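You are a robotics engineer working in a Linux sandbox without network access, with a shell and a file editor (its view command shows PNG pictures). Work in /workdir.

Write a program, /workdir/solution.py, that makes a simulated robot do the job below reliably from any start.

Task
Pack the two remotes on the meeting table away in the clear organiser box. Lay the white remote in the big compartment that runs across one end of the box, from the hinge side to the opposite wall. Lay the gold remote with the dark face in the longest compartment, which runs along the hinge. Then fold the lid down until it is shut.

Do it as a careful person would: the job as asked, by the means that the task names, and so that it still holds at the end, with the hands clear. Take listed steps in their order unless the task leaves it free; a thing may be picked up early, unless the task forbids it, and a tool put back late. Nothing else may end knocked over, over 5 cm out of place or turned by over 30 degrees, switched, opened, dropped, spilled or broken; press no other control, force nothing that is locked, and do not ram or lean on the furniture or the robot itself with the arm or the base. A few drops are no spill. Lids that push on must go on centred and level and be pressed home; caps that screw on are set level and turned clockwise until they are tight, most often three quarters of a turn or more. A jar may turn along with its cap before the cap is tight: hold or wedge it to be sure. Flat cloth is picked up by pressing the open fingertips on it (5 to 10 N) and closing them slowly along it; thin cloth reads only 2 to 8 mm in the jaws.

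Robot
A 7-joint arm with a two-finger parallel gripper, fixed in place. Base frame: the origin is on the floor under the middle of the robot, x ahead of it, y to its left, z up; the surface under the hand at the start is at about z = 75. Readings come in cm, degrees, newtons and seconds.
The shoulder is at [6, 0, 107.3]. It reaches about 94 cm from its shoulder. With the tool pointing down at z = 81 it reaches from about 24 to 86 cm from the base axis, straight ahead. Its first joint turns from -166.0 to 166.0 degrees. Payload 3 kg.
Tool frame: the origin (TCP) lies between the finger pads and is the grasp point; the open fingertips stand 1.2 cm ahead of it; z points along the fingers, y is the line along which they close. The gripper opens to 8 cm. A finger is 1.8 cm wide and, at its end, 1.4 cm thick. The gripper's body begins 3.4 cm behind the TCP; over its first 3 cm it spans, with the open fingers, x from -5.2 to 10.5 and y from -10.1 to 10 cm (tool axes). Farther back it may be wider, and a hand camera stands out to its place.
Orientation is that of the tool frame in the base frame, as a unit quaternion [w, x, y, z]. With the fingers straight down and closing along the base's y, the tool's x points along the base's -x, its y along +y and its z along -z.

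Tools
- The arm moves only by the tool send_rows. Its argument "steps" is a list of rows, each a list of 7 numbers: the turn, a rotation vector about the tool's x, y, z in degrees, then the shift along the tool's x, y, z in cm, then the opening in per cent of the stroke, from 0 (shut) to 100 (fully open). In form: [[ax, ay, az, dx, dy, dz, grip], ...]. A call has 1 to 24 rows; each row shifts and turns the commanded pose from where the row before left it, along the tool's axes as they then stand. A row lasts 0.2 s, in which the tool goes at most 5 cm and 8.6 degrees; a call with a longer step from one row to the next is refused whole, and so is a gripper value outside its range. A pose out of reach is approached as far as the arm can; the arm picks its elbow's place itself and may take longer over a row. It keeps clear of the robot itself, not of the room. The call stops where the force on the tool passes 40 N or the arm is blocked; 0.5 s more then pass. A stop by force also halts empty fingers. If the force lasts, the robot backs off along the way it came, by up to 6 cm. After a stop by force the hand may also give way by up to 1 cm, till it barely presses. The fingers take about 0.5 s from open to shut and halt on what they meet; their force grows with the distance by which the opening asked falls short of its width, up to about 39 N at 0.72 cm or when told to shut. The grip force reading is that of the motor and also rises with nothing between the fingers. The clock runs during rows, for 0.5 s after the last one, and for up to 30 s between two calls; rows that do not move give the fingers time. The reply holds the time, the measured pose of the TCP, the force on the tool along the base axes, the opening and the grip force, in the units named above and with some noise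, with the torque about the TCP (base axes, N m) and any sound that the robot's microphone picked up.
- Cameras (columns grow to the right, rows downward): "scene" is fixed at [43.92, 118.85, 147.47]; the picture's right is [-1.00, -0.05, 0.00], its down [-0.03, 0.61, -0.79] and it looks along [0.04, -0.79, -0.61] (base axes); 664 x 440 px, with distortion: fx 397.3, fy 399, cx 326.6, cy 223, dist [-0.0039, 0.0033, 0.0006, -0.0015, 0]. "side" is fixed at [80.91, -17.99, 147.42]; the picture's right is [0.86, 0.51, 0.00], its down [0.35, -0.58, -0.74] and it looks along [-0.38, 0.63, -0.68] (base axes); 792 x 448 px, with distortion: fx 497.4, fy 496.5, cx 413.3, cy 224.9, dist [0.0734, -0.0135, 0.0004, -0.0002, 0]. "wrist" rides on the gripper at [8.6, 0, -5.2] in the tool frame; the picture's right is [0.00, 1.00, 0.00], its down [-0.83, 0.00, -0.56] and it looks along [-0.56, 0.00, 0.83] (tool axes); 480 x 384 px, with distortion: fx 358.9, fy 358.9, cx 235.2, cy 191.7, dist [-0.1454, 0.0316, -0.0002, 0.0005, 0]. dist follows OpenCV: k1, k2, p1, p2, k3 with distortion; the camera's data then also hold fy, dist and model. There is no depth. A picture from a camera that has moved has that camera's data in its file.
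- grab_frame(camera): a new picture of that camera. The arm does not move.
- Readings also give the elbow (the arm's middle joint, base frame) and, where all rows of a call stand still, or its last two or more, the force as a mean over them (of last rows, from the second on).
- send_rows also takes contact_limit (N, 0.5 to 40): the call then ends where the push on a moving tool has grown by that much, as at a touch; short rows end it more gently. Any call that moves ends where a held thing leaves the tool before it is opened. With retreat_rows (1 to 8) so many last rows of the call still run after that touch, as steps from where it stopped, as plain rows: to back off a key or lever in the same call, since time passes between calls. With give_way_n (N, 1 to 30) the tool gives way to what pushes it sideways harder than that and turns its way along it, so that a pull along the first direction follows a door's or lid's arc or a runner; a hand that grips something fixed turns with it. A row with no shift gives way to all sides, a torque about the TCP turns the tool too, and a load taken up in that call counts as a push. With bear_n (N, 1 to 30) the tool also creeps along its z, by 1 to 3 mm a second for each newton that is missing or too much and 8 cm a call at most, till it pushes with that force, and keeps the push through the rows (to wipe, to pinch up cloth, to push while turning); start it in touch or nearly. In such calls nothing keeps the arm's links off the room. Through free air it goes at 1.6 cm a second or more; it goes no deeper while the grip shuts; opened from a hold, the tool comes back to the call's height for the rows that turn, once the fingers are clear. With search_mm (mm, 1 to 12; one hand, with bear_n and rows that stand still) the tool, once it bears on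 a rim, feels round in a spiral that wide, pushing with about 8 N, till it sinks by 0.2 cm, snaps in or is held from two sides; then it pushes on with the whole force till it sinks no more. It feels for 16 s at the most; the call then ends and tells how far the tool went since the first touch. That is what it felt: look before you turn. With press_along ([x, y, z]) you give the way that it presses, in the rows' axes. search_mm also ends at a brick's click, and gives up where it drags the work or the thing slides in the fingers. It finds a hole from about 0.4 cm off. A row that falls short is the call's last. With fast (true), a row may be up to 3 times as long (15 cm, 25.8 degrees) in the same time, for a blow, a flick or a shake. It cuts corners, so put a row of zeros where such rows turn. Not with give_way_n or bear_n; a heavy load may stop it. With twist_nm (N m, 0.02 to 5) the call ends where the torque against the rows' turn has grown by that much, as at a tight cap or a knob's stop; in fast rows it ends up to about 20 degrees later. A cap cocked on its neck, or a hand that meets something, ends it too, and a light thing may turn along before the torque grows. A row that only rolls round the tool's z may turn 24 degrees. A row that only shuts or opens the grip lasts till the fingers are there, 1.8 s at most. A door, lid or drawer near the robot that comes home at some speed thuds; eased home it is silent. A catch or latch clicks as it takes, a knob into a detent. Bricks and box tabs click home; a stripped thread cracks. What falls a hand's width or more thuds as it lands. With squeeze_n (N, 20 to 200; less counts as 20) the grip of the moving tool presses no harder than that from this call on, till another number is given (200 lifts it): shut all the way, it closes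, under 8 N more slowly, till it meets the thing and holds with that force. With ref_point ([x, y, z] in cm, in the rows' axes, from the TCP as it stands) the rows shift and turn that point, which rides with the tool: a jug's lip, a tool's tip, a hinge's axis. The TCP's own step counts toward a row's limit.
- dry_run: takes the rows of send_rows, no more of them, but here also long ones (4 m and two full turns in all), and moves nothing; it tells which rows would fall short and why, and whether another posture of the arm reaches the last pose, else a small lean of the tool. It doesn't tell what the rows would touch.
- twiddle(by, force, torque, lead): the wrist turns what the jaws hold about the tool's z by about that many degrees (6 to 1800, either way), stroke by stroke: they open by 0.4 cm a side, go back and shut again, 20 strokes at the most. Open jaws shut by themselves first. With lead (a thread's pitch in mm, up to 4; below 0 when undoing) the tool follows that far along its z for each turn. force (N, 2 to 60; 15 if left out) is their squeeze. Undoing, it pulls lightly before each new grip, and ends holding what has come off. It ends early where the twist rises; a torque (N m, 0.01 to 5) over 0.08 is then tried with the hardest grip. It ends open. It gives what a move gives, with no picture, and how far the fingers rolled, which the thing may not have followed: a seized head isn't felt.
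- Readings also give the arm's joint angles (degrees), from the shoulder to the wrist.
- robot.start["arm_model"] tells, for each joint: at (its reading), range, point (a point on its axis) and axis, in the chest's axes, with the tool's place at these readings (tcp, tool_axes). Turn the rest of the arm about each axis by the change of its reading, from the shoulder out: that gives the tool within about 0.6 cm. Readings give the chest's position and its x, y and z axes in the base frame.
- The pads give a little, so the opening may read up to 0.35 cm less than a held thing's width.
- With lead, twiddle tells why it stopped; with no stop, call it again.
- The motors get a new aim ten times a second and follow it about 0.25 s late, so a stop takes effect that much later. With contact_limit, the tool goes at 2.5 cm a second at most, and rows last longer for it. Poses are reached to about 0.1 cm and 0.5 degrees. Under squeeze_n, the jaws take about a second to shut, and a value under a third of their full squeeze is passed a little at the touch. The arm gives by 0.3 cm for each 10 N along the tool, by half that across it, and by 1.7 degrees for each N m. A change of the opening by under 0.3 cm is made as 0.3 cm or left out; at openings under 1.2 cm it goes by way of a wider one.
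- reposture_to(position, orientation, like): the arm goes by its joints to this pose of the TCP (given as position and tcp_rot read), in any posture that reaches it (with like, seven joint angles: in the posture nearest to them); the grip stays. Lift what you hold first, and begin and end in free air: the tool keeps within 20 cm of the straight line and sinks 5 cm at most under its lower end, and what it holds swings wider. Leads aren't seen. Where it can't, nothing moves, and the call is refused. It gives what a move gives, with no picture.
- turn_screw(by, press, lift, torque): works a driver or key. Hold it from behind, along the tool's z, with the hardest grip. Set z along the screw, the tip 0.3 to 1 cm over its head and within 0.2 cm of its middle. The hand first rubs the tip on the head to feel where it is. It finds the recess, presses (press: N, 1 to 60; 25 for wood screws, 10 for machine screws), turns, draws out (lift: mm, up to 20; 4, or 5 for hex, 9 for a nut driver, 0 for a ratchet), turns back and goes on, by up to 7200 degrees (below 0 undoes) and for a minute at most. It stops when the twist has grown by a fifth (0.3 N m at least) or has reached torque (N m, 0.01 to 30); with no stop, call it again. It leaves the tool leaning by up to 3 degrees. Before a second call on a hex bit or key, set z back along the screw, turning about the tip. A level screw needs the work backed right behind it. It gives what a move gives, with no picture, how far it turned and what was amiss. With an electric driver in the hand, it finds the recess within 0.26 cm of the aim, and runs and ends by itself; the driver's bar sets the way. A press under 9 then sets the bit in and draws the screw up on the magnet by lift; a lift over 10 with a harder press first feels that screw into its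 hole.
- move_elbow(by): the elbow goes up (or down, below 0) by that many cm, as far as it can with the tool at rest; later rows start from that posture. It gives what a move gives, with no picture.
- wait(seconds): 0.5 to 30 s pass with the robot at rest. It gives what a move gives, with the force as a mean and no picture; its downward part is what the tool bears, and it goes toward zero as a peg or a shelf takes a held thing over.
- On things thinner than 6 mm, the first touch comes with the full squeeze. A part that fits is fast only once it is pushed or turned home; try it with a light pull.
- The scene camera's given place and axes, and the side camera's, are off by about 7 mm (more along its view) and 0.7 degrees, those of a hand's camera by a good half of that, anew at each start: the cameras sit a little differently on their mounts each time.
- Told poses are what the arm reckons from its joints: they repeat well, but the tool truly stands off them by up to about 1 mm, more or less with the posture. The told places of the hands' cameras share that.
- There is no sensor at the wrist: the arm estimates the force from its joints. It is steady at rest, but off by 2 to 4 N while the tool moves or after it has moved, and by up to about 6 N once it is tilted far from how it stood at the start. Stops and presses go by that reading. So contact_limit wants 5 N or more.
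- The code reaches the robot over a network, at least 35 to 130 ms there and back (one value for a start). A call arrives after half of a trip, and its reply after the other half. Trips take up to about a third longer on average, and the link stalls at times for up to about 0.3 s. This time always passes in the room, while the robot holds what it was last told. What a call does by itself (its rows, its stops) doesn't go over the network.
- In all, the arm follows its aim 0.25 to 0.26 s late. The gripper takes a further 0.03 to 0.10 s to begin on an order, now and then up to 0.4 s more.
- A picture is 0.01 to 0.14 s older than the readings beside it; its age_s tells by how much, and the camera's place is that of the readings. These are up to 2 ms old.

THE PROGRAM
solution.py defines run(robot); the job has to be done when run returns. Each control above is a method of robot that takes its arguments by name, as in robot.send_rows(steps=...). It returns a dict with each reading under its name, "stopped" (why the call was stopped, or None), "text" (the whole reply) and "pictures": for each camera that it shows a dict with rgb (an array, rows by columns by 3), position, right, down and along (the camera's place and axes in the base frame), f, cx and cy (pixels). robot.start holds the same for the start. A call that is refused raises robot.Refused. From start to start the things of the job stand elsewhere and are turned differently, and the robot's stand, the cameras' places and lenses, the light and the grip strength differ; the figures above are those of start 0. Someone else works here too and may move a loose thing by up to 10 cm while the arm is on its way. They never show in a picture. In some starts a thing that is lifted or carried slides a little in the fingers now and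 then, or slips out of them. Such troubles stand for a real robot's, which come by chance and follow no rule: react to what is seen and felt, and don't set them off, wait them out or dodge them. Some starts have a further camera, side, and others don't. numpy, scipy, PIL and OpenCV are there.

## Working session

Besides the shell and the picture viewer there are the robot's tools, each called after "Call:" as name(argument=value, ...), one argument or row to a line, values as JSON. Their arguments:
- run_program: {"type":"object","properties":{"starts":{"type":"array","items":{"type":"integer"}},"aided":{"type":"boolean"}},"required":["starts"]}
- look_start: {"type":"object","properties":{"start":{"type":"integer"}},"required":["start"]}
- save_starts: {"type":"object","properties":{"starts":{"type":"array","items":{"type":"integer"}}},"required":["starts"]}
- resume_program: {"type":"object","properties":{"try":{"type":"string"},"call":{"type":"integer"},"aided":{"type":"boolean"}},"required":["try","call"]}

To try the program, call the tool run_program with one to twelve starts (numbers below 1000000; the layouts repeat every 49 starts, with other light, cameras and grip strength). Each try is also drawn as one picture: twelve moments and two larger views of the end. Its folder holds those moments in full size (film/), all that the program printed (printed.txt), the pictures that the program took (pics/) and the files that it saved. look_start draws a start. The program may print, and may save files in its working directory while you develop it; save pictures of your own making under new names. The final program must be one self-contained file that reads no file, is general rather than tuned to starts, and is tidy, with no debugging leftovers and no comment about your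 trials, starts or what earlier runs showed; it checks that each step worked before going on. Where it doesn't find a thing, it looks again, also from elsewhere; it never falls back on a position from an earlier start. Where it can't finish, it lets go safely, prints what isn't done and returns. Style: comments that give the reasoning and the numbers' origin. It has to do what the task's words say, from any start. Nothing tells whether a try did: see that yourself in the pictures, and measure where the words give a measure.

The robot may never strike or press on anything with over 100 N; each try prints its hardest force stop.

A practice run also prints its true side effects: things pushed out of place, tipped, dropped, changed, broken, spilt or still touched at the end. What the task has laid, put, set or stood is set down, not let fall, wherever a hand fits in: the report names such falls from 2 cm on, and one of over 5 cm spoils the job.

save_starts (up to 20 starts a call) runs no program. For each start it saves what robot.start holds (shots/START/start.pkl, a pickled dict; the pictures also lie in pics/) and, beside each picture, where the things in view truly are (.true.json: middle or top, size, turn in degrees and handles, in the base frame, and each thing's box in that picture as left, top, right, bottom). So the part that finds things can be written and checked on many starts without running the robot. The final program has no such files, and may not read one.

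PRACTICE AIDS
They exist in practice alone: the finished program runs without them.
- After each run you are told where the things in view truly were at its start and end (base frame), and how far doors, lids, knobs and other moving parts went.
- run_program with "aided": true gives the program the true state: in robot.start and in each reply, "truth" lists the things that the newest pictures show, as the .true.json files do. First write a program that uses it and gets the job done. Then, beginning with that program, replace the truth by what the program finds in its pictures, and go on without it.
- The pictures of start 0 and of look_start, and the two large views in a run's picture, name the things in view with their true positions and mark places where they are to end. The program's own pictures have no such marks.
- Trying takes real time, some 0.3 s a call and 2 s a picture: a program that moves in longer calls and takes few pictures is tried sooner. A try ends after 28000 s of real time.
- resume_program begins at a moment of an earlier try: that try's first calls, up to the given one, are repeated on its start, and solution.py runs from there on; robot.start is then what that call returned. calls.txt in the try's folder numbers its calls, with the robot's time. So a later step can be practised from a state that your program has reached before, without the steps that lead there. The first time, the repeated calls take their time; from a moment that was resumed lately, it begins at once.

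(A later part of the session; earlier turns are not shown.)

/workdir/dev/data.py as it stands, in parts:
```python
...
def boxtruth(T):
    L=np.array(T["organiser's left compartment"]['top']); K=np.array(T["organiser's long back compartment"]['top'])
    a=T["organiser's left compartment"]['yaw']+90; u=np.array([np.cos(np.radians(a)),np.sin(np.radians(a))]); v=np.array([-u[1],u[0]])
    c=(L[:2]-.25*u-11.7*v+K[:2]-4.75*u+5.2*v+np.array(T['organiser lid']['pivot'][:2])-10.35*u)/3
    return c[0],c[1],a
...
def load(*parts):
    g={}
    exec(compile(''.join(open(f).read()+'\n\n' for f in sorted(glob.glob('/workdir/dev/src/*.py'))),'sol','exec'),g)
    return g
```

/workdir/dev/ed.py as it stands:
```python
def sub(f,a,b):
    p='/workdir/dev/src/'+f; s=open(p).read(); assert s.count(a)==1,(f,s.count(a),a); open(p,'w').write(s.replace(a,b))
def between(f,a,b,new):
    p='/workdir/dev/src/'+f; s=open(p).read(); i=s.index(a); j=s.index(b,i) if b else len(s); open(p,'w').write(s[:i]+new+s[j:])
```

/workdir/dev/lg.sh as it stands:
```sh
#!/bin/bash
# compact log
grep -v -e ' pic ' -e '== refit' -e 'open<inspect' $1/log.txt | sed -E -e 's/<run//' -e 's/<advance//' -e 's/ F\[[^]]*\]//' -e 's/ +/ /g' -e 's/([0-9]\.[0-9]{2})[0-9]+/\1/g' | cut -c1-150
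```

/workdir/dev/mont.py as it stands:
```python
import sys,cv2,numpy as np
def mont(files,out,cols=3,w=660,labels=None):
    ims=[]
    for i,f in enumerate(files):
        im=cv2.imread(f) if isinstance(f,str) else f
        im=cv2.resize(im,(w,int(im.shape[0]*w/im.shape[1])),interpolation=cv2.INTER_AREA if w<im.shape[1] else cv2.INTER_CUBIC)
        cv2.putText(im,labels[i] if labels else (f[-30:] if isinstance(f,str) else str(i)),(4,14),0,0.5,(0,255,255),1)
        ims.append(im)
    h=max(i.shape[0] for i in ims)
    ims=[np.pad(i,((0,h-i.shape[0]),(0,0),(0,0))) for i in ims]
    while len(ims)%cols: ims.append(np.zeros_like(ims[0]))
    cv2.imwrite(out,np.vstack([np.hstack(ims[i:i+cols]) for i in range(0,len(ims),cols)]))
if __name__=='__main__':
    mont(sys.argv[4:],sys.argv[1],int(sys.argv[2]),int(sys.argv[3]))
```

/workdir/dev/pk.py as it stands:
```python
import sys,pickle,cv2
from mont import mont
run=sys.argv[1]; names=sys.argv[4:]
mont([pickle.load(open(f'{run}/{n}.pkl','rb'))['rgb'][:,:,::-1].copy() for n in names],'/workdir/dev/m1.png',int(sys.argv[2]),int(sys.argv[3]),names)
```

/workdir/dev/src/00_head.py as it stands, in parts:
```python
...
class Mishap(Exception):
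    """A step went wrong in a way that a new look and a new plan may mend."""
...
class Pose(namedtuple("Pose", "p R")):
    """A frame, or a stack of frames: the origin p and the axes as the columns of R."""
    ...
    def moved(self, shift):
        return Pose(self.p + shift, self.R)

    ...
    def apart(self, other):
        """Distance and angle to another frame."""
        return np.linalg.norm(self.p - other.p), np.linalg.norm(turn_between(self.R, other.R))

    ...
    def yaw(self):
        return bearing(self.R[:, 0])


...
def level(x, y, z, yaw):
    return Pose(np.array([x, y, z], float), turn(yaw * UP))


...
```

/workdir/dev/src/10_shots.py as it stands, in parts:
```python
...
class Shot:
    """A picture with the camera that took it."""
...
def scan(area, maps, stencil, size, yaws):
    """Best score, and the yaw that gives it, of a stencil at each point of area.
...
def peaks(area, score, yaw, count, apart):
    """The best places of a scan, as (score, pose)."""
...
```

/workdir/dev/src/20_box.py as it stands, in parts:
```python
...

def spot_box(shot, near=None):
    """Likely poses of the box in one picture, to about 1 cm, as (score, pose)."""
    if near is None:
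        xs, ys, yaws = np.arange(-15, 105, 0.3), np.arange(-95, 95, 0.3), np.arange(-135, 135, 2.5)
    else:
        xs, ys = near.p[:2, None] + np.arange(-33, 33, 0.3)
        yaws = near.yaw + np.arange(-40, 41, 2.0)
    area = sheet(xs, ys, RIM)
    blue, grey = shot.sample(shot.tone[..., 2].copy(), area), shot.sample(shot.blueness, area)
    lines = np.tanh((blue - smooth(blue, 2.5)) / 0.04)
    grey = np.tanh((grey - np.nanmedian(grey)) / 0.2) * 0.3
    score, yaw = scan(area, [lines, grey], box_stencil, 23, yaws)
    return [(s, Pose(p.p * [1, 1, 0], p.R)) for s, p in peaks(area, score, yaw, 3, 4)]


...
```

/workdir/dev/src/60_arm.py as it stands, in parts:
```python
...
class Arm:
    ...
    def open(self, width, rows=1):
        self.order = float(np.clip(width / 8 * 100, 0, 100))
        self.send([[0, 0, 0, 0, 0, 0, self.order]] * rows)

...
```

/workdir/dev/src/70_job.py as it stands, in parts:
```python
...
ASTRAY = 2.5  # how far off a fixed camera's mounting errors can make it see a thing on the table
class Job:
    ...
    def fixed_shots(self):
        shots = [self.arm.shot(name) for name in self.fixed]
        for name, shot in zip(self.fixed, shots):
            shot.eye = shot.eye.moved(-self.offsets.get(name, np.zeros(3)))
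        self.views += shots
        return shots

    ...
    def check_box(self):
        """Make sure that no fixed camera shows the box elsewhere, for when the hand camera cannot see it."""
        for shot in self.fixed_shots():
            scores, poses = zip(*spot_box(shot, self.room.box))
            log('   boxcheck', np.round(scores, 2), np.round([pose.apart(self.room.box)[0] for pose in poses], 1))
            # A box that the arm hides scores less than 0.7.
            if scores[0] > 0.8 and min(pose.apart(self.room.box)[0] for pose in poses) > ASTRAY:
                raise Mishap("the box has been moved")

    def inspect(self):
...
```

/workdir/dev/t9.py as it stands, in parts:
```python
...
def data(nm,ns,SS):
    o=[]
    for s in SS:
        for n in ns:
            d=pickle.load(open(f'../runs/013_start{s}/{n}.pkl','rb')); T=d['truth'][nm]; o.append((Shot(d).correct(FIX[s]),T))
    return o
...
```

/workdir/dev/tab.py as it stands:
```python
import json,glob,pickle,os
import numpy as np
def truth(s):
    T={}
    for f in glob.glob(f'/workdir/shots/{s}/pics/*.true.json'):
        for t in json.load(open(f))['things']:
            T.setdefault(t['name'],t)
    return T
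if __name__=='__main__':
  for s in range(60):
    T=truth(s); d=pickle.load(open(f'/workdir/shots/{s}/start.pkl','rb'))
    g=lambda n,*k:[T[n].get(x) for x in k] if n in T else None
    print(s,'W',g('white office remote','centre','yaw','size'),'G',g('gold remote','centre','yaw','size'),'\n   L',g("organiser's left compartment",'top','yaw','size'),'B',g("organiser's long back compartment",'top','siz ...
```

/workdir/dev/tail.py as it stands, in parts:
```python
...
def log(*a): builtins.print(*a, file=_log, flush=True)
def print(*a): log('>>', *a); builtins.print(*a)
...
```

```bash
cd /workdir/dev; ./lg.sh ../runs/054_start140 | head -60 | cut -c1-220; ls ../runs/054_start140 | head -40; cat tail.py; cat data.py
```

```text
#1 t0.8 open<survey n1 p[5.12, 39.96, 119.72] w8.0 q[66, -31, 20, 129, 10, 81, 81] []
 lid 86.0 box [44. 53.4] 90 | [18. 35.3 75.9] 68 0 | [-17.4 -13.2 75.9] -89 0
#4 t9.5 overhead<survey n17 p[37.55, 42.57, 106.97] w8.0 q[56, -3, -2, 122, 0, 61, 0] []
#6 t13.2 overhead<survey n12 p[32.19, 52.0, 107.04] w8.0 q[60, 6, 3, 111, 0, 63, 62] 
#8 t18.3 overhead<survey n22 p[48.68, 45.19, 106.92] w8.0 q[47, 13, -1, 102, 0, 65, -62] 
#9 t19.9 overhead<survey n5 p[52.52, 43.57, 107.09] w8.0 q[43, 16, 1, 98, 0, 66, -90] 
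== survey box [44.12 53.47] 89.67 fix [ 0.2 0.34 -0.28 -0.16 0.11 -0.04] 30.1s 
#12 t24.9 go<inspect n16 p[37.08, 42.81, 107.07] w8.0 q[50, -3, 4, 122, 0, 61, 0] 
 met 0.95 [44.1 53.48 0. ] 89.66
 label 0.07 [ 1.68 -0. 5.69]
 lid seen 86.0
 in place white 0.46 [-6.28 10.11 77. ]
 in place gold 0.43 [-6.12 -8.26 77. ]
#18 t41.7 looks_at<examine<find n9 p[8.29, 63.24, 107.06] w8.0 q[72, 16, 17, 99, -5, 66, 3] 
 examine white 0.95 [17.86 35.45 76.8 ]
 laying height 1.56
#22 t46.7 open<approach<take<pack n1 p[8.34, 63.19, 107.03] w6.9 q[72, 15, 17, 99, -5, 66, 3] 
#24 t49.9 go<approach<take<pack n12 p[6.47, 72.55, 85.69] w6.9 q[72, 49, 24, 81, -22, 55, -57] 
 close look 0.90 0.15 0.14
#26 t51.7 take<pack n5 p[2.9, 73.75, 79.39] w6.9 q[76, 57, 22, 76, -24, 52, -54] 
#27 t53.5 feel<take<pack n6 p[2.88, 73.78, 76.36] w6.9 q[77, 61, 22, 74, -24, 50, -54] 
#28 t55.0 open<take<pack n1 p[2.89, 73.77, 76.34] w4.9 q[77, 61, 22, 74, -24, 50, -54] 
 grip 1.0 1.6 6.9 [ 6.22 0. -0.52] 
#30 t56.7 back_off<take<pack n5 p[2.88, 73.78, 82.95] w4.9 q[76, 54, 23, 76, -23, 55, -54] 
 lid 86.0 box [44. 53.4] 90 | [18. 35.3 82.6] 68 0 | [-17.4 -13.2 75.9] -89 0
 boxcheck [0.83 0.76 0.56] [2.7 4.5 9.6]
>> Mishap: the box has been moved
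#33 t58.2 open<recover n1 p[2.86, 73.8, 82.95] w4.9 q[76, 54, 23, 76, -23, 55, -54] 
#35 t59.2 go<set_down<recover n1 p[2.92, 73.86, 80.36] w4.9 q[76, 57, 23, 75, -24, 53, -54] 
 lid 86.0 box [44. 53.4] 90 | [18. 35.2 79.9] 68 0 | [-17.4 -13.2 75.9] -89 0
#36 t62.0 feel<set_down<recover n9 p[2.86, 73.88, 76.36] w4.9 q[77, 61, 22, 74, -25, 50, -54] stopped in row 9: the force on the tool changed by as mu
 lid 86.0 box [44. 53.4] 90 | [18. 35.3 75.9] 68 0 | [-17.4 -13.2 75.9] -89 0
#37 t63.4 open<let_go<set_down<recover n3 p[2.86, 73.88, 76.36] w6.1 q[77, 61, 22, 74, -25, 50, -54] 
#38 t65.0 back_off<let_go<set_down<recover n5 p[2.96, 73.78, 82.76] w6.1 q[75, 54, 24, 77, -23, 54, -54] 
#40 t69.2 go<inspect n17 p[37.16, 42.92, 107.02] w6.1 q[38, -3, 15, 122, 1, 61, -1] 
 met 0.96 [44.11 53.48 0. ] 89.63
 label 0.05 [1.67 0. 7.33]
 lid seen 86.0
 in place white 0.44 [-6.29 10.11 77. ]
 in place gold 0.43 [-6.13 -8.25 77. ]
#46 t86.5 looks_at<examine<find n9 p[8.37, 63.56, 107.11] w8.0 q[62, 17, 29, 98, -9, 67, 6] 
 examine white 0.95 [17.94 35.55 76.8 ]
 laying height 1.56
#50 t91.9 open<approach<take<pack n1 p[8.33, 63.55, 107.1] w6.9 q[62, 17, 29, 98, -9, 67, 6] 
#52 t95.2 go<approach<take<pack n12 p[6.31, 72.56, 85.6] w6.9 q[66, 51, 32, 81, -30, 56, -53] 
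 close look 0.90 0.14 0.11
#54 t97.0 take<pack n5 p[2.85, 73.98, 79.42] w6.9 q[72, 60, 30, 74, -32, 54, -50] 
#55 t99.0 feel<take<pack n7 p[2.79, 73.9, 76.44] w6.9 q[73, 63, 28, 72, -32, 53, -50] 
#56 t100.5 open<take<pack n1 p[2.79, 73.9, 76.43] w4.9 q[73, 63, 28, 72, -32, 53, -50] 
 grip 1.0 1.6 6.9 [ 6.27 0. -0.39] 
#58 t102.2 back_off<take<pack n5 p[2.79, 73.87, 82.89] w4.9 q[71, 56, 31, 75, -31, 56, -51] 
 lid 86.0 box [44. 53.4] 90 | [18. 35.3 82.4] 69 0 | [-17.4 -13.2 75.9] -89 0
 boxcheck [0.84 0.75 0.55] [2.7 4.5 9.6]
>> Mishap: the box has been moved
#61 t103.7 open<recover n1 p[2.78, 73.88, 82.87] w4.9 q[71, 56, 31, 75, -31, 56, -51] 
 lid 86.0 box [44. 53.4] 90 | [18. 35.3 82.3] 69 0 | [-17.4 -13.2 75.9] -89 0
#63 t104.6 go<set_down<recover n1 p[2.9, 74.01, 80.44] w4.9 q[72, 59, 30, 75, -32, 54, -50] 
 lid 86.0 box [44. 53.4] 90 | [18.1 35.2 80. ] 68 1 | [-17.4 -13.2 75.9] -89 0
#64 t107.0 feel<set_down<recover n9 p[2.76, 73.99, 76.44] w4.9 q[73, 63, 28, 72, -32, 53, -50] 
 lid 86.0 box [44. 53.4] 90 | [18.1 35.3 75.9] 68 0 | [-17.4 -13.2 75.9] -89 0
calls.txt
film
film.png
log.txt
p002_scene.pkl
p003_side.pkl
p005_wrist.pkl
p007_wrist.pkl
p010_wrist.pkl
p014_wrist.pkl
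p015_scene.pkl
p016_side.pkl
p019_wrist.pkl
p025_wrist.pkl
p029_wrist.pkl
p031_scene.pkl
p032_side.pkl
p042_wrist.pkl
p043_scene.pkl
p044_side.pkl
p047_wrist.pkl
p053_wrist.pkl
p057_wrist.pkl
p059_scene.pkl
p060_side.pkl
p073_wrist.pkl
p074_scene.pkl
p075_side.pkl
p078_wrist.pkl
p084_wrist.pkl
p088_wrist.pkl
p090_scene.pkl
p091_side.pkl
p101_wrist.pkl
p102_scene.pkl
p103_side.pkl
p106_wrist.pkl
p112_wrist.pkl
p116_wrist.pkl
p118_scene.pkl


# ---- development wrapper
import pickle, time, traceback, builtins
_run = run
np.set_printoptions(precision=2, suppress=True, linewidth=220)
_log = open('log.txt', 'w')
def log(*a): builtins.print(*a, file=_log, flush=True)
def print(*a): log('>>', *a); builtins.print(*a)
NAMES = ('white office remote', 'gold remote')
class Spy:
    def __init__(s, robot):
        s.r = robot; s.start = robot.start; s.Refused = robot.Refused; s.n = 0; s.last = robot.start; s.T = {}; s.note(robot.start); s.prev = ''
    def note(s, o):
        tr = o.get('truth')
        if tr:
            for t in (tr['things'] if isinstance(tr, dict) and 'things' in tr else tr): s.T[t['name']] = t
    def box(s):
        T = s.T; L = np.array(T["organiser's left compartment"]['top']); K = np.array(T["organiser's long back compartment"]['top'])
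        a = T["organiser's left compartment"]['yaw'] + 90; u = np.array([np.cos(np.radians(a)), np.sin(np.radians(a))]); v = np.array([-u[1], u[0]])
        c = (L[:2] - .25 * u - 11.7 * v + K[:2] - 4.75 * u + 5.2 * v + np.array(T['organiser lid']['pivot'][:2]) - 10.35 * u) / 3
        return level(c[0], c[1], 0, a)
    def __getattr__(s, name):
        def call(**kw):
            try: o = getattr(s.r, name)(**kw)
            except s.Refused as e:
                log('REFUSED', name, e); raise
            s.n += 1; s.note(o)
            who = '<'.join(f.name for f in traceback.extract_stack()[-2:1:-1] if f.name not in ('send', 'run', '<module>', '_run', 'g', 'shot', 'move'))[:50]
            if name == 'grab_frame':
                d = dict(o['pictures'][kw['camera']]); d['reading'] = {k: v for k, v in s.last.items() if k not in ('pictures', 'truth')}; d['truth'] = dict(s.T); d['who'] = who
                pickle.dump(d, open(f"p{s.n:03d}_{kw['camera']}.pkl", 'wb'))
                log(f"#{s.n} pic {kw['camera']} {who}")
            elif name == 'dry_run':
                if 'every row' not in o['text']: log(f"#{s.n} dry {o['text'][:260]}")
            else:
                s.last = o
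                log(f"#{s.n} t{o.get('t')} {name if name != 'send_rows' else ''} {who} n{len(kw.get('steps', []))} p{o['position']} F{o['ft_force']} w{o['grip_width']} q{np.round(o['joint angles']).astype(int).tolist()} {(o['stopped'] or '')[:70]}", o.get('heard') or '', list(o.get('pictures') or []) if s.n < 6 else '')
                if s.T:
                    try:
                        B = s.box(); L = s.T.get('organiser lid', {})
                        line = f"     lid {L.get('now')} box {B.p[:2].round(1)} {B.yaw:.0f}" + ''.join(f" | {B.local(s.T[k]['centre']).round(1)} {wrap(s.T[k].get('yaw') + 90 - B.yaw):.0f} {s.T[k].get('tilt')}" for k in NAMES if k in s.T)
                    except KeyError as e: line = f'     no {e}'
                    if line != s.prev: log(line)
                    s.prev = line
            return o
        return call
def _wrap(name):
    f = getattr(Job, name)
    def g(self, *a, **k):
        t = time.time(); r = f(self, *a, **k)
        log(f'== {name} box {self.room.box.p[:2]} {self.room.box.yaw:.2f} fix {self.fix} {time.time() - t:.1f}s', r if name == 'refit_box' else '')
        return r
    setattr(Job, name, g)
for _n in ('survey', 'refit_box'): _wrap(_n)
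def run(robot):
    _run(Spy(robot))
import pickle,glob,numpy as np,json
from tab import truth
def boxtruth(T):
    L=np.array(T["organiser's left compartment"]['top']); K=np.array(T["organiser's long back compartment"]['top'])
    a=T["organiser's left compartment"]['yaw']+90; u=np.array([np.cos(np.radians(a)),np.sin(np.radians(a))]); v=np.array([-u[1],u[0]])
    c=(L[:2]-.25*u-11.7*v+K[:2]-4.75*u+5.2*v+np.array(T['organiser lid']['pivot'][:2])-10.35*u)/3
    return c[0],c[1],a
def start(s): return pickle.load(open(f'/workdir/shots/{s}/start.pkl','rb'))
def load(*parts):
    g={}
    exec(compile(''.join(open(f).read()+'\n\n' for f in sorted(glob.glob('/workdir/dev/src/*.py'))),'sol','exec'),g)
    return g
```

```bash
cd /workdir/dev; export OMP_NUM_THREADS=1 OPENBLAS_NUM_THREADS=1; cat > t60.py <<'P'
import data,pickle,glob,numpy as np,re
g=data.load(); globals().update(g)
np.set_printoptions(precision=2,suppress=True,linewidth=200)
R='../runs/054_start140/'
box=level(44.12,53.47,0,89.67)
for f in ['p002_scene','p003_side','p015_scene','p016_side','p031_scene','p032_side']:
    s=Shot(pickle.load(open(R+f+'.pkl','rb')))
    print(f,s.eye.p,[(round(sc,2),(p.p-box.p)[:2].round(1).tolist(),round(p.yaw-box.yaw,1)) for sc,p in spot_box(s,box)])
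P
python3 t60.py; python3 pk.py ../runs 2 700 054_start140/p002_scene 054_start140/p003_side 054_start140/p031_scene 054_start140/p032_side
```

```text
p002_scene [ 47.45 -15.22 156.78] [(0.82, [-1.8, 0.6], np.float64(2.0)), (0.75, [-1.8, 5.1], np.float64(2.0)), (0.67, [-1.5, -4.8], np.float64(2.0))]
p003_side [ 93.94  68.7  156.75] [(1.24, [0.6, -0.3], np.float64(0.0)), (0.74, [-4.8, -0.3], np.float64(0.0)), (0.68, [5.4, -0.3], np.float64(0.0))]
p015_scene [ 47.45 -15.22 156.78] [(0.81, [-1.8, 0.6], np.float64(2.0)), (0.76, [-1.8, 5.1], np.float64(2.0)), (0.68, [-1.5, -4.8], np.float64(2.0))]
p016_side [ 93.94  68.7  156.75] [(1.24, [0.6, -0.3], np.float64(0.0)), (0.72, [-4.8, -0.3], np.float64(0.0)), (0.66, [5.4, -0.3], np.float64(0.0))]
p031_scene [ 47.45 -15.22 156.78] [(0.82, [-1.8, 0.6], np.float64(2.0)), (0.76, [-1.8, 5.1], np.float64(2.0)), (0.68, [-1.5, -4.8], np.float64(2.0))]
p032_side [ 93.94  68.7  156.75] [(1.26, [0.6, -0.3], np.float64(0.0)), (0.72, [-4.8, -0.3], np.float64(0.0)), (0.69, [-9.9, -0.3], np.float64(0.0))]
```

View /workdir/dev/m1.png

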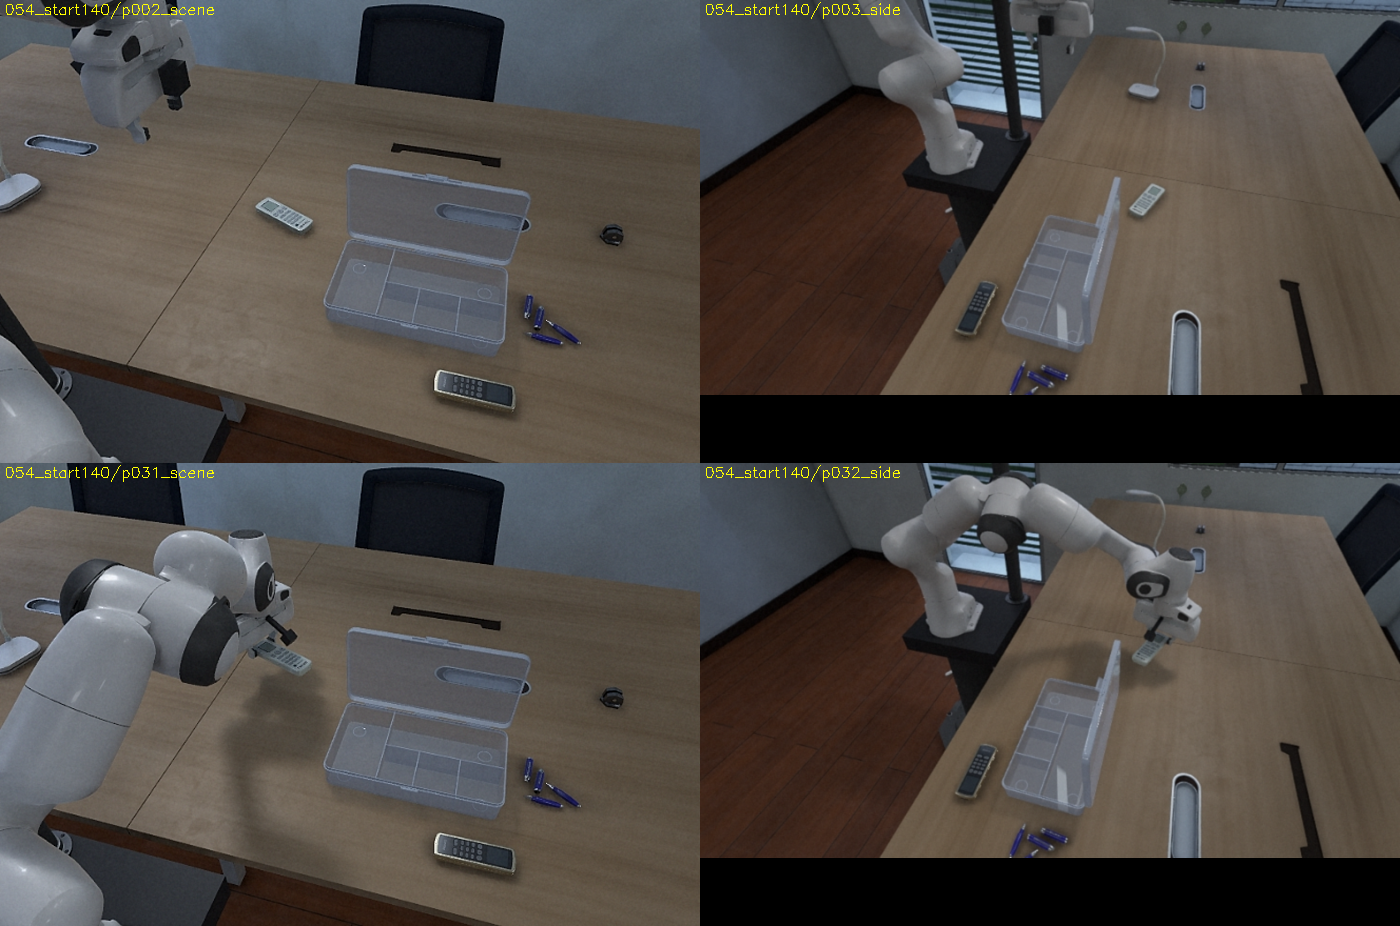

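```bash
cd /workdir/dev; export OMP_NUM_THREADS=1 OPENBLAS_NUM_THREADS=1; cat > t60.py <<'P'
import data,pickle,glob,numpy as np,re
g=data.load(); globals().update(g)
np.set_printoptions(precision=2,suppress=True,linewidth=200)
R='../runs/054_start140/'
for box in (level(44.12,53.47,0,89.67),level(44.1,53.48,0,89.66),level(44.124,53.465,0,89.67)):
  for off in ([0,0,0],[-1.8,0.6,0]):
    for f in ['p002_scene','p031_scene']:
        s=Shot(pickle.load(open(R+f+'.pkl','rb')))
        s.eye=s.eye.moved(-np.array(off))
        print(f,off,[(round(sc,2),(p.p-box.p)[:2].round(1).tolist(),round(float(p.yaw-box.yaw),1)) for sc,p in spot_box(s,box)])
P
python3 t60.py; grep -h boxcheck ../runs/05[0-4]*/log.txt | awk '{print}' | sed 's/[][]/ /g' | awk '{m=$5; if($6<m)m=$6; if($7<m)m=$7; printf "%.1f %s\n", $2, m}' | sort | uniq -c | sort -k2,2n -k3,3n | awk '{printf "%s:%s(x%s) ", $2,$3,$1} END{print ""}'
```

```text
p002_scene [0, 0, 0] [(0.82, [-1.8, 0.6], 2.0), (0.75, [-1.8, 5.1], 2.0), (0.67, [-1.5, -4.8], 2.0)]
p031_scene [0, 0, 0] [(0.82, [-1.8, 0.6], 2.0), (0.76, [-1.8, 5.1], 2.0), (0.68, [-1.5, -4.8], 2.0)]
p002_scene [-1.8, 0.6, 0] [(0.82, [-0.0, -0.0], 2.0), (0.75, [-0.0, 4.5], 2.0), (0.68, [0.3, -5.4], 2.0)]
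p031_scene [-1.8, 0.6, 0] [(0.83, [-0.0, -0.0], 2.0), (0.76, [-0.0, 4.5], 2.0), (0.69, [0.3, -5.4], 2.0)]
p002_scene [0, 0, 0] [(0.82, [-1.5, -2.1], 2.0), (0.74, [-1.8, 5.1], 2.0), (0.54, [-1.5, -9.0], 2.0)]
p031_scene [0, 0, 0] [(0.83, [-1.5, -2.1], 2.0), (0.75, [-1.8, 5.1], 2.0), (0.55, [-1.5, -9.0], 2.0)]
p002_scene [-1.8, 0.6, 0] [(0.82, [0.3, -2.7], 2.0), (0.74, [-0.0, 4.5], 2.0), (0.54, [0.3, -9.6], 2.0)]
p031_scene [-1.8, 0.6, 0] [(0.84, [0.3, -2.7], 2.0), (0.75, [-0.0, 4.5], 2.0), (0.56, [0.3, -9.6], 2.0)]
p002_scene [0, 0, 0] [(0.82, [-1.8, 0.6], 2.0), (0.75, [-1.8, 5.1], 2.0), (0.67, [-1.5, -4.8], 2.0)]
p031_scene [0, 0, 0] [(0.83, [-1.8, 0.6], 2.0), (0.76, [-1.8, 5.1], 2.0), (0.68, [-1.5, -4.8], 2.0)]
p002_scene [-1.8, 0.6, 0] [(0.82, [-0.0, -0.0], 2.0), (0.76, [-0.0, 4.5], 2.0), (0.67, [0.3, -5.4], 2.0)]
p031_scene [-1.8, 0.6, 0] [(0.83, [-0.0, -0.0], 2.0), (0.77, [-0.0, 4.5], 2.0), (0.69, [0.3, -5.4], 2.0)]
0.4:8.4(x1) 0.4:20.9(x1) 0.5:0.(x2) 0.5:0.3(x1) 0.5:0.9(x1) 0.5:2.1(x1) 0.5:2.4(x1) 0.5:2.8(x1) 0.5:3.9(x3) 0.5:4.6(x1) 0.5:7.1(x1) 0.5:10.8(x1) 0.5:11.1(x1) 0.5:12.7(x1) 0.5:16.4(x1) 0.5:18.6(x1) 0.6:0.(x2) 0.6:0.3(x3) 0.6:1.5(x1) 0.6:2.3(x1) 0.6:2.7(x1) 0.6:2.8(x1) 0.6:3.(x1) 0.6:4.5(x1) 0.6:4.8(x1) 0.6:5.4(x1) 0.6:9.3(x1) 0.6:11.7(x1) 0.7:0.(x10) 0.7:0.3(x3) 0.7:0.4(x1) 0.7:2.1(x1) 0.7:2.7(x1) 0.7:3.(x1) 0.8:0.(x10) 0.8:0.3(x2) 0.8:0.4(x3) 0.8:0.9(x1) 0.8:2.7(x4) 0.8:3.(x1) 0.9:0.(x19) 0.9:0.3(x9) 0.9:0.4(x1) 0.9:2.7(x1) 1.0:0.(x16) 1.0:0.3(x9) 1.1:0.(x25) 1.1:0.3(x6) 1.2:0.(x18) 1.2:0.3(x2) 1.2:0.4(x1) 1.3:0.(x14) 
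```

```bash
cd /workdir/dev; export OMP_NUM_THREADS=1 OPENBLAS_NUM_THREADS=1; python3 - <<'P'
from ed import *
sub('20_box.py','''def spot_box(shot, near=None):
    """Likely poses of the box in one picture, to about 1 cm, as (score, pose)."""
''','''def scan_box(shot, near=None):
    """Places, how well the box fits one picture at each of them, and at which yaw."""
''')
sub('20_box.py','''    score, yaw = scan(area, [lines, grey], box_stencil, 23, yaws)
    return [(s, Pose(p.p * [1, 1, 0], p.R)) for s, p in peaks(area, score, yaw, 3, 4)]
''','''    return (area * [1, 1, 0], *scan(area, [lines, grey], box_stencil, 23, yaws))


def spot_box(shot, near=None):
    """Likely poses of the box in one picture, to about 1 cm, as (score, pose)."""
    return peaks(*scan_box(shot, near), 3, 4)
''')
between('70_job.py','''        for shot in self.fixed_shots():
            scores, poses''','''                raise Mishap("the box has been moved")''','''        for shot in self.fixed_shots():
            area, score, _ = scan_box(shot, self.room.box)
            here = score[np.linalg.norm(area - self.room.box.p, axis=-1) < ASTRAY].max()
            log('   boxcheck', score.max(), here)
            # A box that the arm hides scores less than 0.7.
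            if score.max() > 0.8 and here < 0.85 * score.max():
''')
P
sed -n '/def check_box/,/def inspect/p' src/70_job.py; cat ed.py
cat > t61.py <<'P'
import data,pickle,glob,numpy as np,re,sys
g=data.load(); globals().update(g)
np.set_printoptions(precision=2,suppress=True,linewidth=200)
for R in sorted(glob.glob('../runs/05[0-4]_*'))[int(sys.argv[1])::2]:
    m=re.search(r'== survey box \[\s*(\S+)\s+(\S+?)\s*\] (\S+)',open(R+'/log.txt').read())
    if not m: continue
    box=level(float(m[1]),float(m[2]),0,float(m[3]))
    off={}; out=[]
    for f in sorted(glob.glob(R+'/p*_s*.pkl')):
        d=pickle.load(open(f,'rb')); cam=f.split('_')[-1][:-4]
        if cam not in off:
            close=[p.p-box.p for _,p in spot_box(Shot(d),box) if p.apart(box)[0]<ASTRAY]
            off[cam]=close[0] if close else np.zeros(3)
        if 'check_box' not in d['who']: continue
        x,y,a=data.boxtruth(d['truth']); b=level(x,y,0,a)
        s=Shot(d); s.eye=s.eye.moved(-off[cam])
        area,score,_=scan_box(s,b)
        here=score[np.linalg.norm(area-b.p,axis=-1)<ASTRAY].max()
        if here<score.max()-1e-6: out.append(f'{f.split("/")[-1][:-4]} {score.max():.2f} {here/score.max():.2f}'+(' ALARM' if score.max()>.8 and here<.85*score.max() else ''))
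    print(R[8:],{k:v[:2].round(1).tolist() for k,v in off.items()},out,flush=True)
P
(python3 t61.py 0 > /tmp/a0 2>&1 & python3 t61.py 1 > /tmp/a1 2>&1; wait); cat /tmp/a0 /tmp/a1 | sort | cut -c1-260
```

```text
    def check_box(self):
        """Make sure that no fixed camera shows the box elsewhere, for when the hand camera cannot see it."""
        for shot in self.fixed_shots():
            area, score, _ = scan_box(shot, self.room.box)
            here = score[np.linalg.norm(area - self.room.box.p, axis=-1) < ASTRAY].max()
            log('   boxcheck', score.max(), here)
            # A box that the arm hides scores less than 0.7.
            if score.max() > 0.8 and here < 0.85 * score.max():
                raise Mishap("the box has been moved")

    def inspect(self):
def sub(f,a,b):
    p='/workdir/dev/src/'+f; s=open(p).read(); assert s.count(a)==1,(f,s.count(a),a); open(p,'w').write(s.replace(a,b))
def between(f,a,b,new):
    p='/workdir/dev/src/'+f; s=open(p).read(); i=s.index(a); j=s.index(b,i) if b else len(s); open(p,'w').write(s[:i]+new+s[j:])
050_start114 {'scene': [1.2, -2.1], 'side': [-1.2, 1.2]} ['p123_scene 0.48 0.85', 'p154_scene 0.50 0.57', 'p186_scene 0.50 0.66', 'p202_scene 0.61 0.98']
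050_start115 {'scene': [-0.0, 1.8], 'side': [-0.3, -1.2]} ['p052_side 0.43 0.78']
050_start117 {'scene': [0.6, -0.3], 'side': [-0.3, -0.3]} ['p032_scene 0.56 0.85']
050_start119 {'scene': [-0.9, 0.3], 'side': [0.3, -0.0]} ['p032_scene 0.84 0.98', 'p063_scene 0.62 0.77']
050_start122 {'scene': [-1.5, 0.3], 'side': [-1.2, 0.3]} ['p131_scene 0.47 0.80', 'p132_side 0.76 0.92']
050_start125 {'scene': [-0.0, 0.6], 'side': [-0.6, -0.3]} ['p032_scene 0.63 0.62', 'p078_scene 0.57 0.93']
050_start130 {'scene': [0.9, 0.6], 'side': [0.6, 0.3]} []
050_start131 {'scene': [0.6, 0.3], 'side': [-0.9, -0.3]} []
050_start132 {'scene': [0.9, -0.3], 'side': [-0.9, 0.6]} ['p092_side 0.82 0.98']
050_start133 {'scene': [-0.6, 0.3], 'side': [0.9, -0.6]} []
050_start134 {'scene': [0.6, 1.5], 'side': [-1.2, 0.3]} ['p132_scene 0.44 0.83', 'p133_side 0.46 0.73']
050_start144 {'scene': [-0.9, -0.9], 'side': [-0.0, -0.0]} []
052_start131 {'scene': [0.6, 0.3], 'side': [-0.9, -0.3]} []
053_start134 {'scene': [0.6, 1.8], 'side': [-1.5, 0.3]} []
054_start131 {'scene': [0.6, 0.3], 'side': [-0.9, -0.3]} []
054_start134 {'scene': [0.6, 1.5], 'side': [-1.2, 0.3]} ['p138_scene 0.44 0.88', 'p139_side 0.48 0.69']
054_start135 {'scene': [-0.3, 1.5], 'side': [-0.3, 0.9]} []
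054_start136 {'scene': [0.3, 0.9], 'side': [0.3, 0.3]} []
054_start137 {'scene': [0.0, 0.0], 'side': [0.6, 0.9]} ['p054_scene 0.51 0.75', 'p121_scene 0.52 0.74', 'p147_scene 0.54 0.44', 'p179_scene 0.65 0.87', 'p196_scene 0.66 0.90']
054_start138 {'scene': [0.3, 0.6], 'side': [0.6, 0.3]} ['p032_side 0.50 0.99', 'p067_side 0.55 0.96']
054_start139 {'scene': [0.9, -1.5], 'side': [-0.9, -0.0]} ['p061_scene 0.62 0.88', 'p172_scene 0.75 0.86']
054_start140 {'scene': [-1.8, 0.6], 'side': [0.6, -0.3]} ['p268_scene 0.67 0.95']
054_start141 {'scene': [-0.0, -0.6], 'side': [-0.3, 0.6]} ['p031_scene 0.54 0.45']
054_start142 {'scene': [-0.0, -0.3], 'side': [-0.6, 0.6]} ['p032_scene 0.67 0.89', 'p064_scene 0.58 0.57']
054_start143 {'scene': [0.3, -0.6], 'side': [-0.0, -0.0]} ['p052_scene 0.50 0.89']
054_start144 {'scene': [-0.9, -0.9], 'side': [-0.0, -0.0]} []
```

```bash
cd /workdir/dev; cat src/30_remotes.py src/40_room.py
```

```text
# ---------------------------------------------------------------- the remotes

# A remote's frame lies in the middle of its face: x towards the display, z out of the face.
# face lists what is printed on it, measured in averaged close views, as
# (log brightness against the table, xs, ys, half length, half width, corner radius).
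# keys is the stretch of x that carries keys, which no finger may press.
# shade is the mix of colours in which the face is drawn; hue is one that sets it off from the table.
Remote = namedtuple("Remote", "name length width keys face shade hue", defaults=(LIGHT, BLUENESS))
THICK = 1.8
FACE = TABLE + THICK
WHITE = Remote("white", 15.0, 4.9, (-4.4, 2.0), [
    (0.6, [0], [0], 7.5, 2.45, 0.8),
    (0.3, [-6.5], [0], 0.33, 1.5, 0.1),
    (-0.2, [-5.33], [1.33], 0.32, 0.32, 0),
    (0.4, [-4.0, -2.9, -1.8], [-1.27, 0, 1.27], 0.4, 0.6, 0.35),
    (0.4, [-0.5], [-0.88, 0.88], 0.42, 0.85, 0.4),
    (0.4, [1.15], [-1.5, 1.5], 0.68, 0.55, 0.5),
    (0.35, [1.15], [0], 0.78, 0.78, 0.78),
    (0.3, [4.55], [0], 1.85, 1.48, 0)])
GOLD = Remote("gold", 13.7, 4.7, (-3.8, 1.3), [
    (0.4, [0], [0], 6.85, 2.33, 0.7),
    (-0.5, [0], [0], 6.35, 1.92, 0.4),
    (-0.1, [-5.28], [0], 0.2, 1.08, 0.1),
    (0.1, [-3.41], [-0.9, 0.9], 0.34, 0.67, 0.3),
    (0.1, [-2.26, -1.31, -0.35], [-1.16, 0, 1.16], 0.3, 0.45, 0.28),
    (0.1, [0.82], [-1.16, 0, 1.16], 0.43, 0.48, 0.4),
    (-0.3, [3.83], [0], 1.77, 1.56, 0)])
# Either remote as it shows when it lies face down, with the sticker standing in for the keys.
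# The gold back mirrors the lamps, so its colour has to count as much as its brightness.
STICKER_X = 2.8
BACKS = {
    "white": WHITE._replace(keys=(1.0, 4.6), face=[
        (0.55, [0], [0], 7.45, 2.4, 0.7),
        (0.2, [3.75], [0], 0.45, 1.05, 0),
        (0.35, [2.7], [0], 0.15, 1.2, 0),
        (0.2, [1.8], [0], 0.2, 1.25, 0),
        (0.35, [-4.0], [0], 0.18, 0.2, 0.1)]),
    "gold": GOLD._replace(keys=(1.0, 4.6), shade=LIGHT + 3 * GREENNESS, hue=GREENNESS, face=[
        (0.55, [0], [0], 6.85, 2.3, 0.7),
        (0.4, [2.8], [0], 1.8, 1.55, 0),
        (0.1, [3.75], [0], 0.45, 1.05, 0),
        (0.25, [2.7], [0], 0.15, 1.2, 0),
        (0.1, [1.8], [0], 0.2, 1.25, 0)])}
# The sticker by itself: a bar code and two lines of print.
STICKER = Remote("sticker", 2.7, 2.2, None, [
    (0.5, [0], [0], 3, 3, 0),
    (0.2, [0.95], [0], 0.45, 1.05, 0),
    (0.35, [-0.1], [0], 0.15, 1.2, 0),
    (0.2, [-1.0], [0], 0.2, 1.25, 0)])
# The label on the lid is found in the same way as a remote's face.
LABEL = Remote("label", 10.7, 1.2, None, [
    (0.35, [0], [0], 5.35, 0.6, 0),
    (-0.2, [-0.05], [0], 1.9, 0.38, 0),
    (0.05, [-4.05], [0], 0.85, 0.22, 0)])
LABEL_SHUT = level(-8.0, 1.2, 81.6, 90)


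def outline(remote, points):
    return outside(points, (remote.length / 2, remote.width / 2), 0.6)


def draw(remote, points, step):
    image = np.zeros(points.shape[:2], np.float32)
    for tone, xs, ys, *half, corner in remote.face:
        for middle in grid(xs, ys, [0]):
            cover = np.clip(0.5 - outside(points - middle, half, corner) / step, 0, 1)
            image += cover * (tone - image)
    return image


def relief(image, step, grain):
    """Details from grain to 0.6 cm, clipped so that glare counts no more than print."""
    detail = np.tanh((smooth(image, grain / step) - smooth(image, 0.6 / step)) / 0.12)
    return np.where(np.isfinite(image), detail, np.nan)


def spot_remote(shot, remote, area, count):
    """Likely poses of a remote lying flat in the level area, as (likeness, pose)."""
    step = area[1, 0, 0] - area[0, 0, 0]

    def stencil(points):
        edge = outline(remote, points)
        look = relief(draw(remote, points, step), step, 0.15) * (edge < 0.6)
        return look / np.abs(look).sum(), share(edge < -0.5) - share((edge > 0.5) & (edge < 2))

    shade, hue = (shot.sample(shot.mix(weights), area) for weights in (remote.shade, remote.hue))
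    maps = [relief(shade, step, 0.15), np.tanh((hue - np.nanmedian(hue)) / 0.2) * 0.3]
    score, yaw = scan(area, maps, stencil, 10, range(0, 360, 5))
    fits = [fit_remote([shot], remote, end, FLAT, (0.3, 0.15))
            for _, pose in peaks(area, score, yaw, count, 3)
            for end in (pose, pose @ level(0, 0, 0, 180))]
    return sorted(fits, key=lambda fit: -fit[0])


# The ways a remote can be off, as shifts along and turns about its own x, y, z.
FLAT = [0, 1, 5]
GRIPPED = [0, 2, 4]
FREE = [0, 1, 2, 3, 4, 5]


def fit_remote(shots, remote, pose, free, grains=(0.3, 0.1), model=None):
    """Shift the face onto the pictures, coarse to fine: likeness (up to 1) and pose.

    The face is drawn, or else its keys are cut from model, a picture and the remote's pose
    in it; the shine on the bevels around them changes too much to be compared.
    """
    if model:
        step, shade = 0.06, LIGHT
        points = sheet(np.arange(remote.keys[0] - 0.3, remote.keys[1] + 0.3, step), np.arange(-1.8, 1.8, step))
        drawing = model[0].sample(model[0].soft(shade, model[1].p), model[1](points))
        mask = np.isfinite(drawing)
    else:
        step, shade = 0.1, remote.shade
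        points = sheet(np.arange(-9, 9, step), np.arange(-4, 4, step))
        drawing, mask = draw(remote, points, step), outline(remote, points) < 0.4

    def placed(x):
        change = np.zeros(6)
        change[free] = x - 10  # kept off zero, so that the derivatives' relative steps are even
        return pose @ Pose(change[:3], turn(change[3:] * 8))

    def misfit(x):
        face = placed(x)(points)
        seen = np.concatenate([relief(shot.sample(light, face), step, grain)[mask]
                               for shot, light in zip(shots, lights)])
        known = np.isfinite(seen)
        a, b = np.nan_to_num(seen), look * known
        return a / (np.linalg.norm(a) + 1e-6) - b / (np.linalg.norm(b) + 1e-6), known.mean()

    x, lights = np.full(len(free), 10.0), [shot.soft(shade, pose.p) for shot in shots]
    for grain in grains:
        look = np.tile(relief(drawing, step, grain)[mask], len(shots))
        x = least_squares(lambda x: misfit(x)[0], x, diff_step=0.003, max_nfev=12, ftol=1e-3,
                          bounds=(5, 15)).x
    error, shown = misfit(x)
    return (1 - error @ error / 2) * min(1, shown / 0.5), placed(x)


def fit_fallen(shots, remote, area):
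    """Poses in which a remote may lie, at any tilt and either way up, as (likeness, side, pose)."""
    for side, shot, z in itertools.product((remote, BACKS[remote.name]), shots, (FACE, FACE + 3, RIM + THICK + 0.5)):
        for _, guess in spot_remote(shot, side, area + z * UP, 1):
            likeness, pose = fit_remote(shots, side, guess, FREE, (0.5, 0.3, 0.15))
            # Other things reach 0.5 as a face.  Any long edge reaches 0.6 as a back, but 0.2 as its sticker.
            if side is remote and likeness > 0.6:
                yield likeness, side, pose
            elif side is not remote and likeness > 0.55:
                if fit_remote(shots, STICKER, pose @ level(STICKER_X, 0, 0, 0), [0, 1], [0.15])[0] > 0.4:
                    yield likeness, side, pose


class Wood:
    """A map of where some picture shows bare table around the box."""

    def __init__(self, shots, box):
        self.box, span = box, np.arange(-60, 60, 0.5)
        area, bare = box(sheet(span, span, TABLE)), np.zeros((len(span),) * 2, bool)
        for shot in shots:
            tone = shot.sample(cv2.GaussianBlur(shot.tone, (0, 0), 1), area)
            if np.isfinite(tone[80:, 60:200]).any():
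                tone -= np.nanmedian(tone[80:, 60:200], axis=(0, 1))  # mostly wood, by the box and behind it
                light = tone.mean(axis=2, keepdims=True)  # shadows change this, but not the hue
                bare |= (np.abs(tone - light).max(axis=2) < 0.08) & (np.abs(light[..., 0]) < 0.5)
        self.bare = cv2.erode(bare.astype(np.uint8), np.ones((5, 5), np.uint8)) > 0

    def doubt(self, points):
        """The share of points that are not known to have 1 cm of bare table around them."""
        u, v = np.clip(self.box.local(points)[..., :2] * 2 + 120, 0, 239).astype(int).reshape(-1, 2).T
        return 1 - self.bare[u, v].mean()
# ---------------------------------------------------------------- clearances

HINGE = np.array([10.35, 0, 80.3])
LIP, LIP_V = 20.4, 3.6  # the lips beside the latch: how far from the hinge, and where along v
FOLDED = 0.0
STANDING = 86.0  # the hinge's friction holds the lid only from about 84 to 89 degrees
FALLEN = 191.7  # a jolt tips it backwards, until its front edge lies on the table
DOWN = np.diag([1.0, -1.0, -1.0])  # tool pointing down, the camera towards +x
# Middle and half sizes of each remote's compartment, and the direction of its length.
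BAYS = {"white": (np.array([0.25, 11.58, 0]), (9.25, 5.0), 0),
        "gold": (np.array([4.68, -5.1, 0]), (4.8, 11.5), 90)}


def lid_frame(box, angle):
    """On the hinge, x from the lid's front edge to the hinge, z out of its top."""
    return box @ Pose(HINGE, turn([0, angle, 0]))


def lid_has_fallen(shot, box):
    """Whether both side edges of the lid show behind the box, as a step from blue-grey to wood."""
    blueness = cv2.GaussianBlur(shot.blueness, (0, 0), 1)
    within, beside = (shot.sample(blueness, lid_frame(box, FALLEN)(sheet(np.arange(-17, -2.5, 0.5), [-v, v], 0.5)))
                      for v in (16.4, 18.3))
    return (within - beside > 0.06).mean() > 0.7  # the standing lid gives at most half of that


def loop(x0, x1, y0, y1, z, step):
    """Points round a level rectangle."""
    xs, ys = (np.linspace(a, b, int(np.ceil(abs(b - a) / step)) + 1) for a, b in ((x0, x1), (y0, y1)))
    return np.r_[grid(xs, [y0, y1], [z]), grid([x0, x1], ys[1:-1], [z]).reshape(-1, 3)]


def loft(*cuts):
    """Points all over a part of the hand, given by cuts across the tool's z as
    (x from, x to, half width, distance behind the TCP).  No wall of the box fits between them."""
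    cuts = np.array(cuts, float)
    between = [np.linspace(a, b, int(np.ceil(np.abs(b - a).max())) + 1)[1:] for a, b in zip(cuts, cuts[1:])]
    return np.concatenate([loop(x0, x1, -y, y, -back, 1.0) for x0, x1, y, back in np.vstack([cuts[:1], *between])])


# The gripper's housing, a box on it, and the camera with its bracket, measured in pictures and by touch.
HOUSING = np.r_[
    loft((-1.8, 1.8, 9.2, 3.4), (-1.3, 1.3, 10.05, 4.3), (-2.3, 2.3, 9.5, 4.6), (-2.2, 2.2, 10.1, 5.6),
         (-3.2, 3.2, 9.3, 6.6), (-2.9, 2.9, 10.1, 8.6), (-3.2, 3.2, 8.2, 10.6)),
    loft((-5.2, -3, 1.8, 4.5), (-5.2, -3, 1.8, 9.3)),
    loft((3, 6, 1.7, 5)),
    loft((6.3, 6.3, 1.7, 5), (7.3, 7.3, 1.7, 3.7), (9.7, 9.7, 1.7, 5), (11.2, 11.2, 1.7, 7.3), (9, 9, 1.7, 8.8))]


def finger_points(opening):
    """The fingers, 1.4 thick at the tips, widen outwards to 2.55 at their roots."""
    zs = np.arange(1.2, -3.4, -0.35)
    thick = np.interp(-zs, [-1.2, 0.3, 2.2], [1.4, 1.45, 2.55])
    edges = [grid([-0.9, 0.9], [opening / 2, opening / 2 + t], [z]) for z, t in zip(zs, thick)]
    finger = np.concatenate(edges + [loop(-0.9, 0.9, opening / 2, opening / 2 + 1.4, 1.2, 0.5)])
    return np.r_[finger, finger * [1, -1, 1]]


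def remote_points(remote):
    x, y = remote.length / 2, remote.width / 2
    return np.r_[loop(-x, x, -y, y, 0, 0.5), loop(-x, x, -y, y, -THICK, 0.5)]


def wrist(tool):
    """The wrist's middle, 20.7 behind the TCP and 8.8 aside towards the shoulder; and that way."""
    z = tool.R[..., 2]
    back = tool.p - 20.7 * z
    inward = SHOULDER - back
    inward = unit(inward - z * (inward * z).sum(axis=-1, keepdims=True))
    return back + 8.8 * inward, inward


def heading(tool):
    """The hand's roll on the wrist: 0 with the camera towards the robot."""
    inward, x = wrist(tool)[1], tool.R[..., 0]
    sine = (np.cross(x, inward) * tool.R[..., 2]).sum(axis=-1)
    return wrap(np.degrees(np.arctan2(sine, (x * inward).sum(axis=-1))) - 45) + 45


def aimed(p, z, roll):
    """The tool at p, pointing along z, with the given heading."""
    x = turn(-z * roll) @ wrist(Pose(p, np.c_[z, z, z]))[1]
    return Pose(p, np.c_[x, np.cross(z, x), z])


def stretch(tool):
    return np.linalg.norm(wrist(tool)[0] - SHOULDER, axis=-1)


def overreach(tool):
    """Above 0 where the arm can't take a pose.  By its joint ranges the wrist gets from
    20 to 71.9 from the shoulder, and the heading from -119 to 209."""
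    span = stretch(tool)
    return np.max([span - 71.4, 21 - span, (np.abs(heading(tool) - 45) - 155) / 5], axis=0)


def within_reach(tool):
    """The same pose, shifted level towards or away from the shoulder as far as needed."""
    outward = unit((tool.p - SHOULDER) * [1, 1, 0])
    for _ in range(5):
        tool = tool.moved(outward * (np.clip(stretch(tool), 23, 71) - stretch(tool)))
    return tool


def arm_points(tool):
    """Middles of balls of radius 5.5 that cover wrist and forearm, with the elbow up."""
    joint = wrist(tool)[0]
    way = unit(SHOULDER - joint)
    span = np.clip(np.linalg.norm(SHOULDER - joint, axis=-1, keepdims=True), 20, 72)
    cosine = (span ** 2 + 39.3 ** 2 - 32.7 ** 2) / (2 * span * 39.3)  # forearm and upper arm
    forearm = way * cosine + unit(UP - way * way[:, 2:]) * np.sqrt(np.maximum(1 - cosine ** 2, 0))
    hand = tool([[0, 0, -14], [0, -4, -14], [0, 0, -18], [0, 0, -22]])
    return np.concatenate([hand, joint[:, None] + forearm[:, None] * np.c_[[0, 5, 10, 16, 22]]], axis=1)


def prism(side, z, low, high):
    """Distance from a body that spans low to high in z and whose outline is side away."""
    return beyond(side, np.maximum(z - high, low - z))


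class Room:
    """What is known to stand on the table."""

    lid_top = 1.45

    def __init__(self, box, lid):
        self.box, self.lid = box, lid
        self.remotes = {}

    def with_lid(self, lid):
        room = Room(self.box, lid)
        room.remotes = self.remotes
        return room

    def box_gap(self, points):
        q = self.box.local(points)
        side = np.minimum(np.abs(outside(q - BOX_MIDDLE, BOX_HALF, 2)) - 0.25, off_dividers(q) - 0.08)
        return prism(side, q[..., 2], 0, RIM + 0.05)

    def lid_gap(self, points):
        """The lid is a tray; a hand touches its inside 0.9 behind the plane of its edge.

        Its thin wall can pass between the hand's points, and the least push on it far from
        the hinge tips the lid; so the wall counts as nearer, by 0.6 at the front edge.
        """
        q = lid_frame(self.box, self.lid).local(points)
        side = outside(q - [-10.1, 0, 0], (9.75, 17.2), 2)
        latch = outside(q - [-20.4, 0, 0], (0.8, 2.2), 0)
        wall = prism(np.abs(side + 0.15) - 0.15, q[..., 2], 0, 1.45) + 0.03 * np.clip(q[..., 0], -20, 0)
        return np.min([prism(side, q[..., 2], 0.9, self.lid_top), prism(latch, q[..., 2], -2.2, 1), wall], axis=0)

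    def remote_gap(self, points, but=None):
        gap = np.full(points.shape[:-1], np.inf)
        for remote in (WHITE, GOLD):
            if remote.name in self.remotes and not (but and but.name == remote.name):
                q = self.remotes[remote.name].local(points)
                gap = np.minimum(gap, prism(outline(remote, q), q[..., 2], -THICK, 0))
        return gap

    def gap(self, points, but=None):
        lid_gap = self.lid_gap(points) - 0.2  # a touch would topple the lid
        return np.min([self.box_gap(points), lid_gap, self.remote_gap(points, but)], axis=0)

    def clearance(self, tools, opening, remote=None, held=None):
        """Least gap of hand, arm and a held remote for each of a stack of tool poses."""
        hand = tools(np.r_[HOUSING, finger_points(opening)])
        gaps = [self.gap(hand, remote), hand[:, :len(HOUSING), 2] - TABLE,
                self.gap(arm_points(tools), remote) - 5.7]
        if held is not None:
            load = tools(held(remote_points(remote)))
            # It may slide round in the fingers on the way, by up to about 9 degrees.
            droop = 0.16 * np.linalg.norm((load - tools.p[:, None])[..., :2], axis=-1, keepdims=True)
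            gaps += [self.gap(load - droop * UP, remote), load[..., 2] - TABLE + 0.5]
        return np.concatenate(gaps, axis=1).min(axis=1)


class Bay(Room):
    """The room made solid around one compartment and behind the lid, so that a search
    for a pose in it always feels which way is out."""

    lid_top = 40

    def __init__(self, room, remote):
        super().__init__(room.box, room.lid)
        self.middle, self.half, _ = BAYS[remote.name]

    def box_gap(self, points):
        q = self.box.local(points)
        return beyond(-outside(q - self.middle, self.half, 0.5), q[..., 2] - RIM - 0.05)
```

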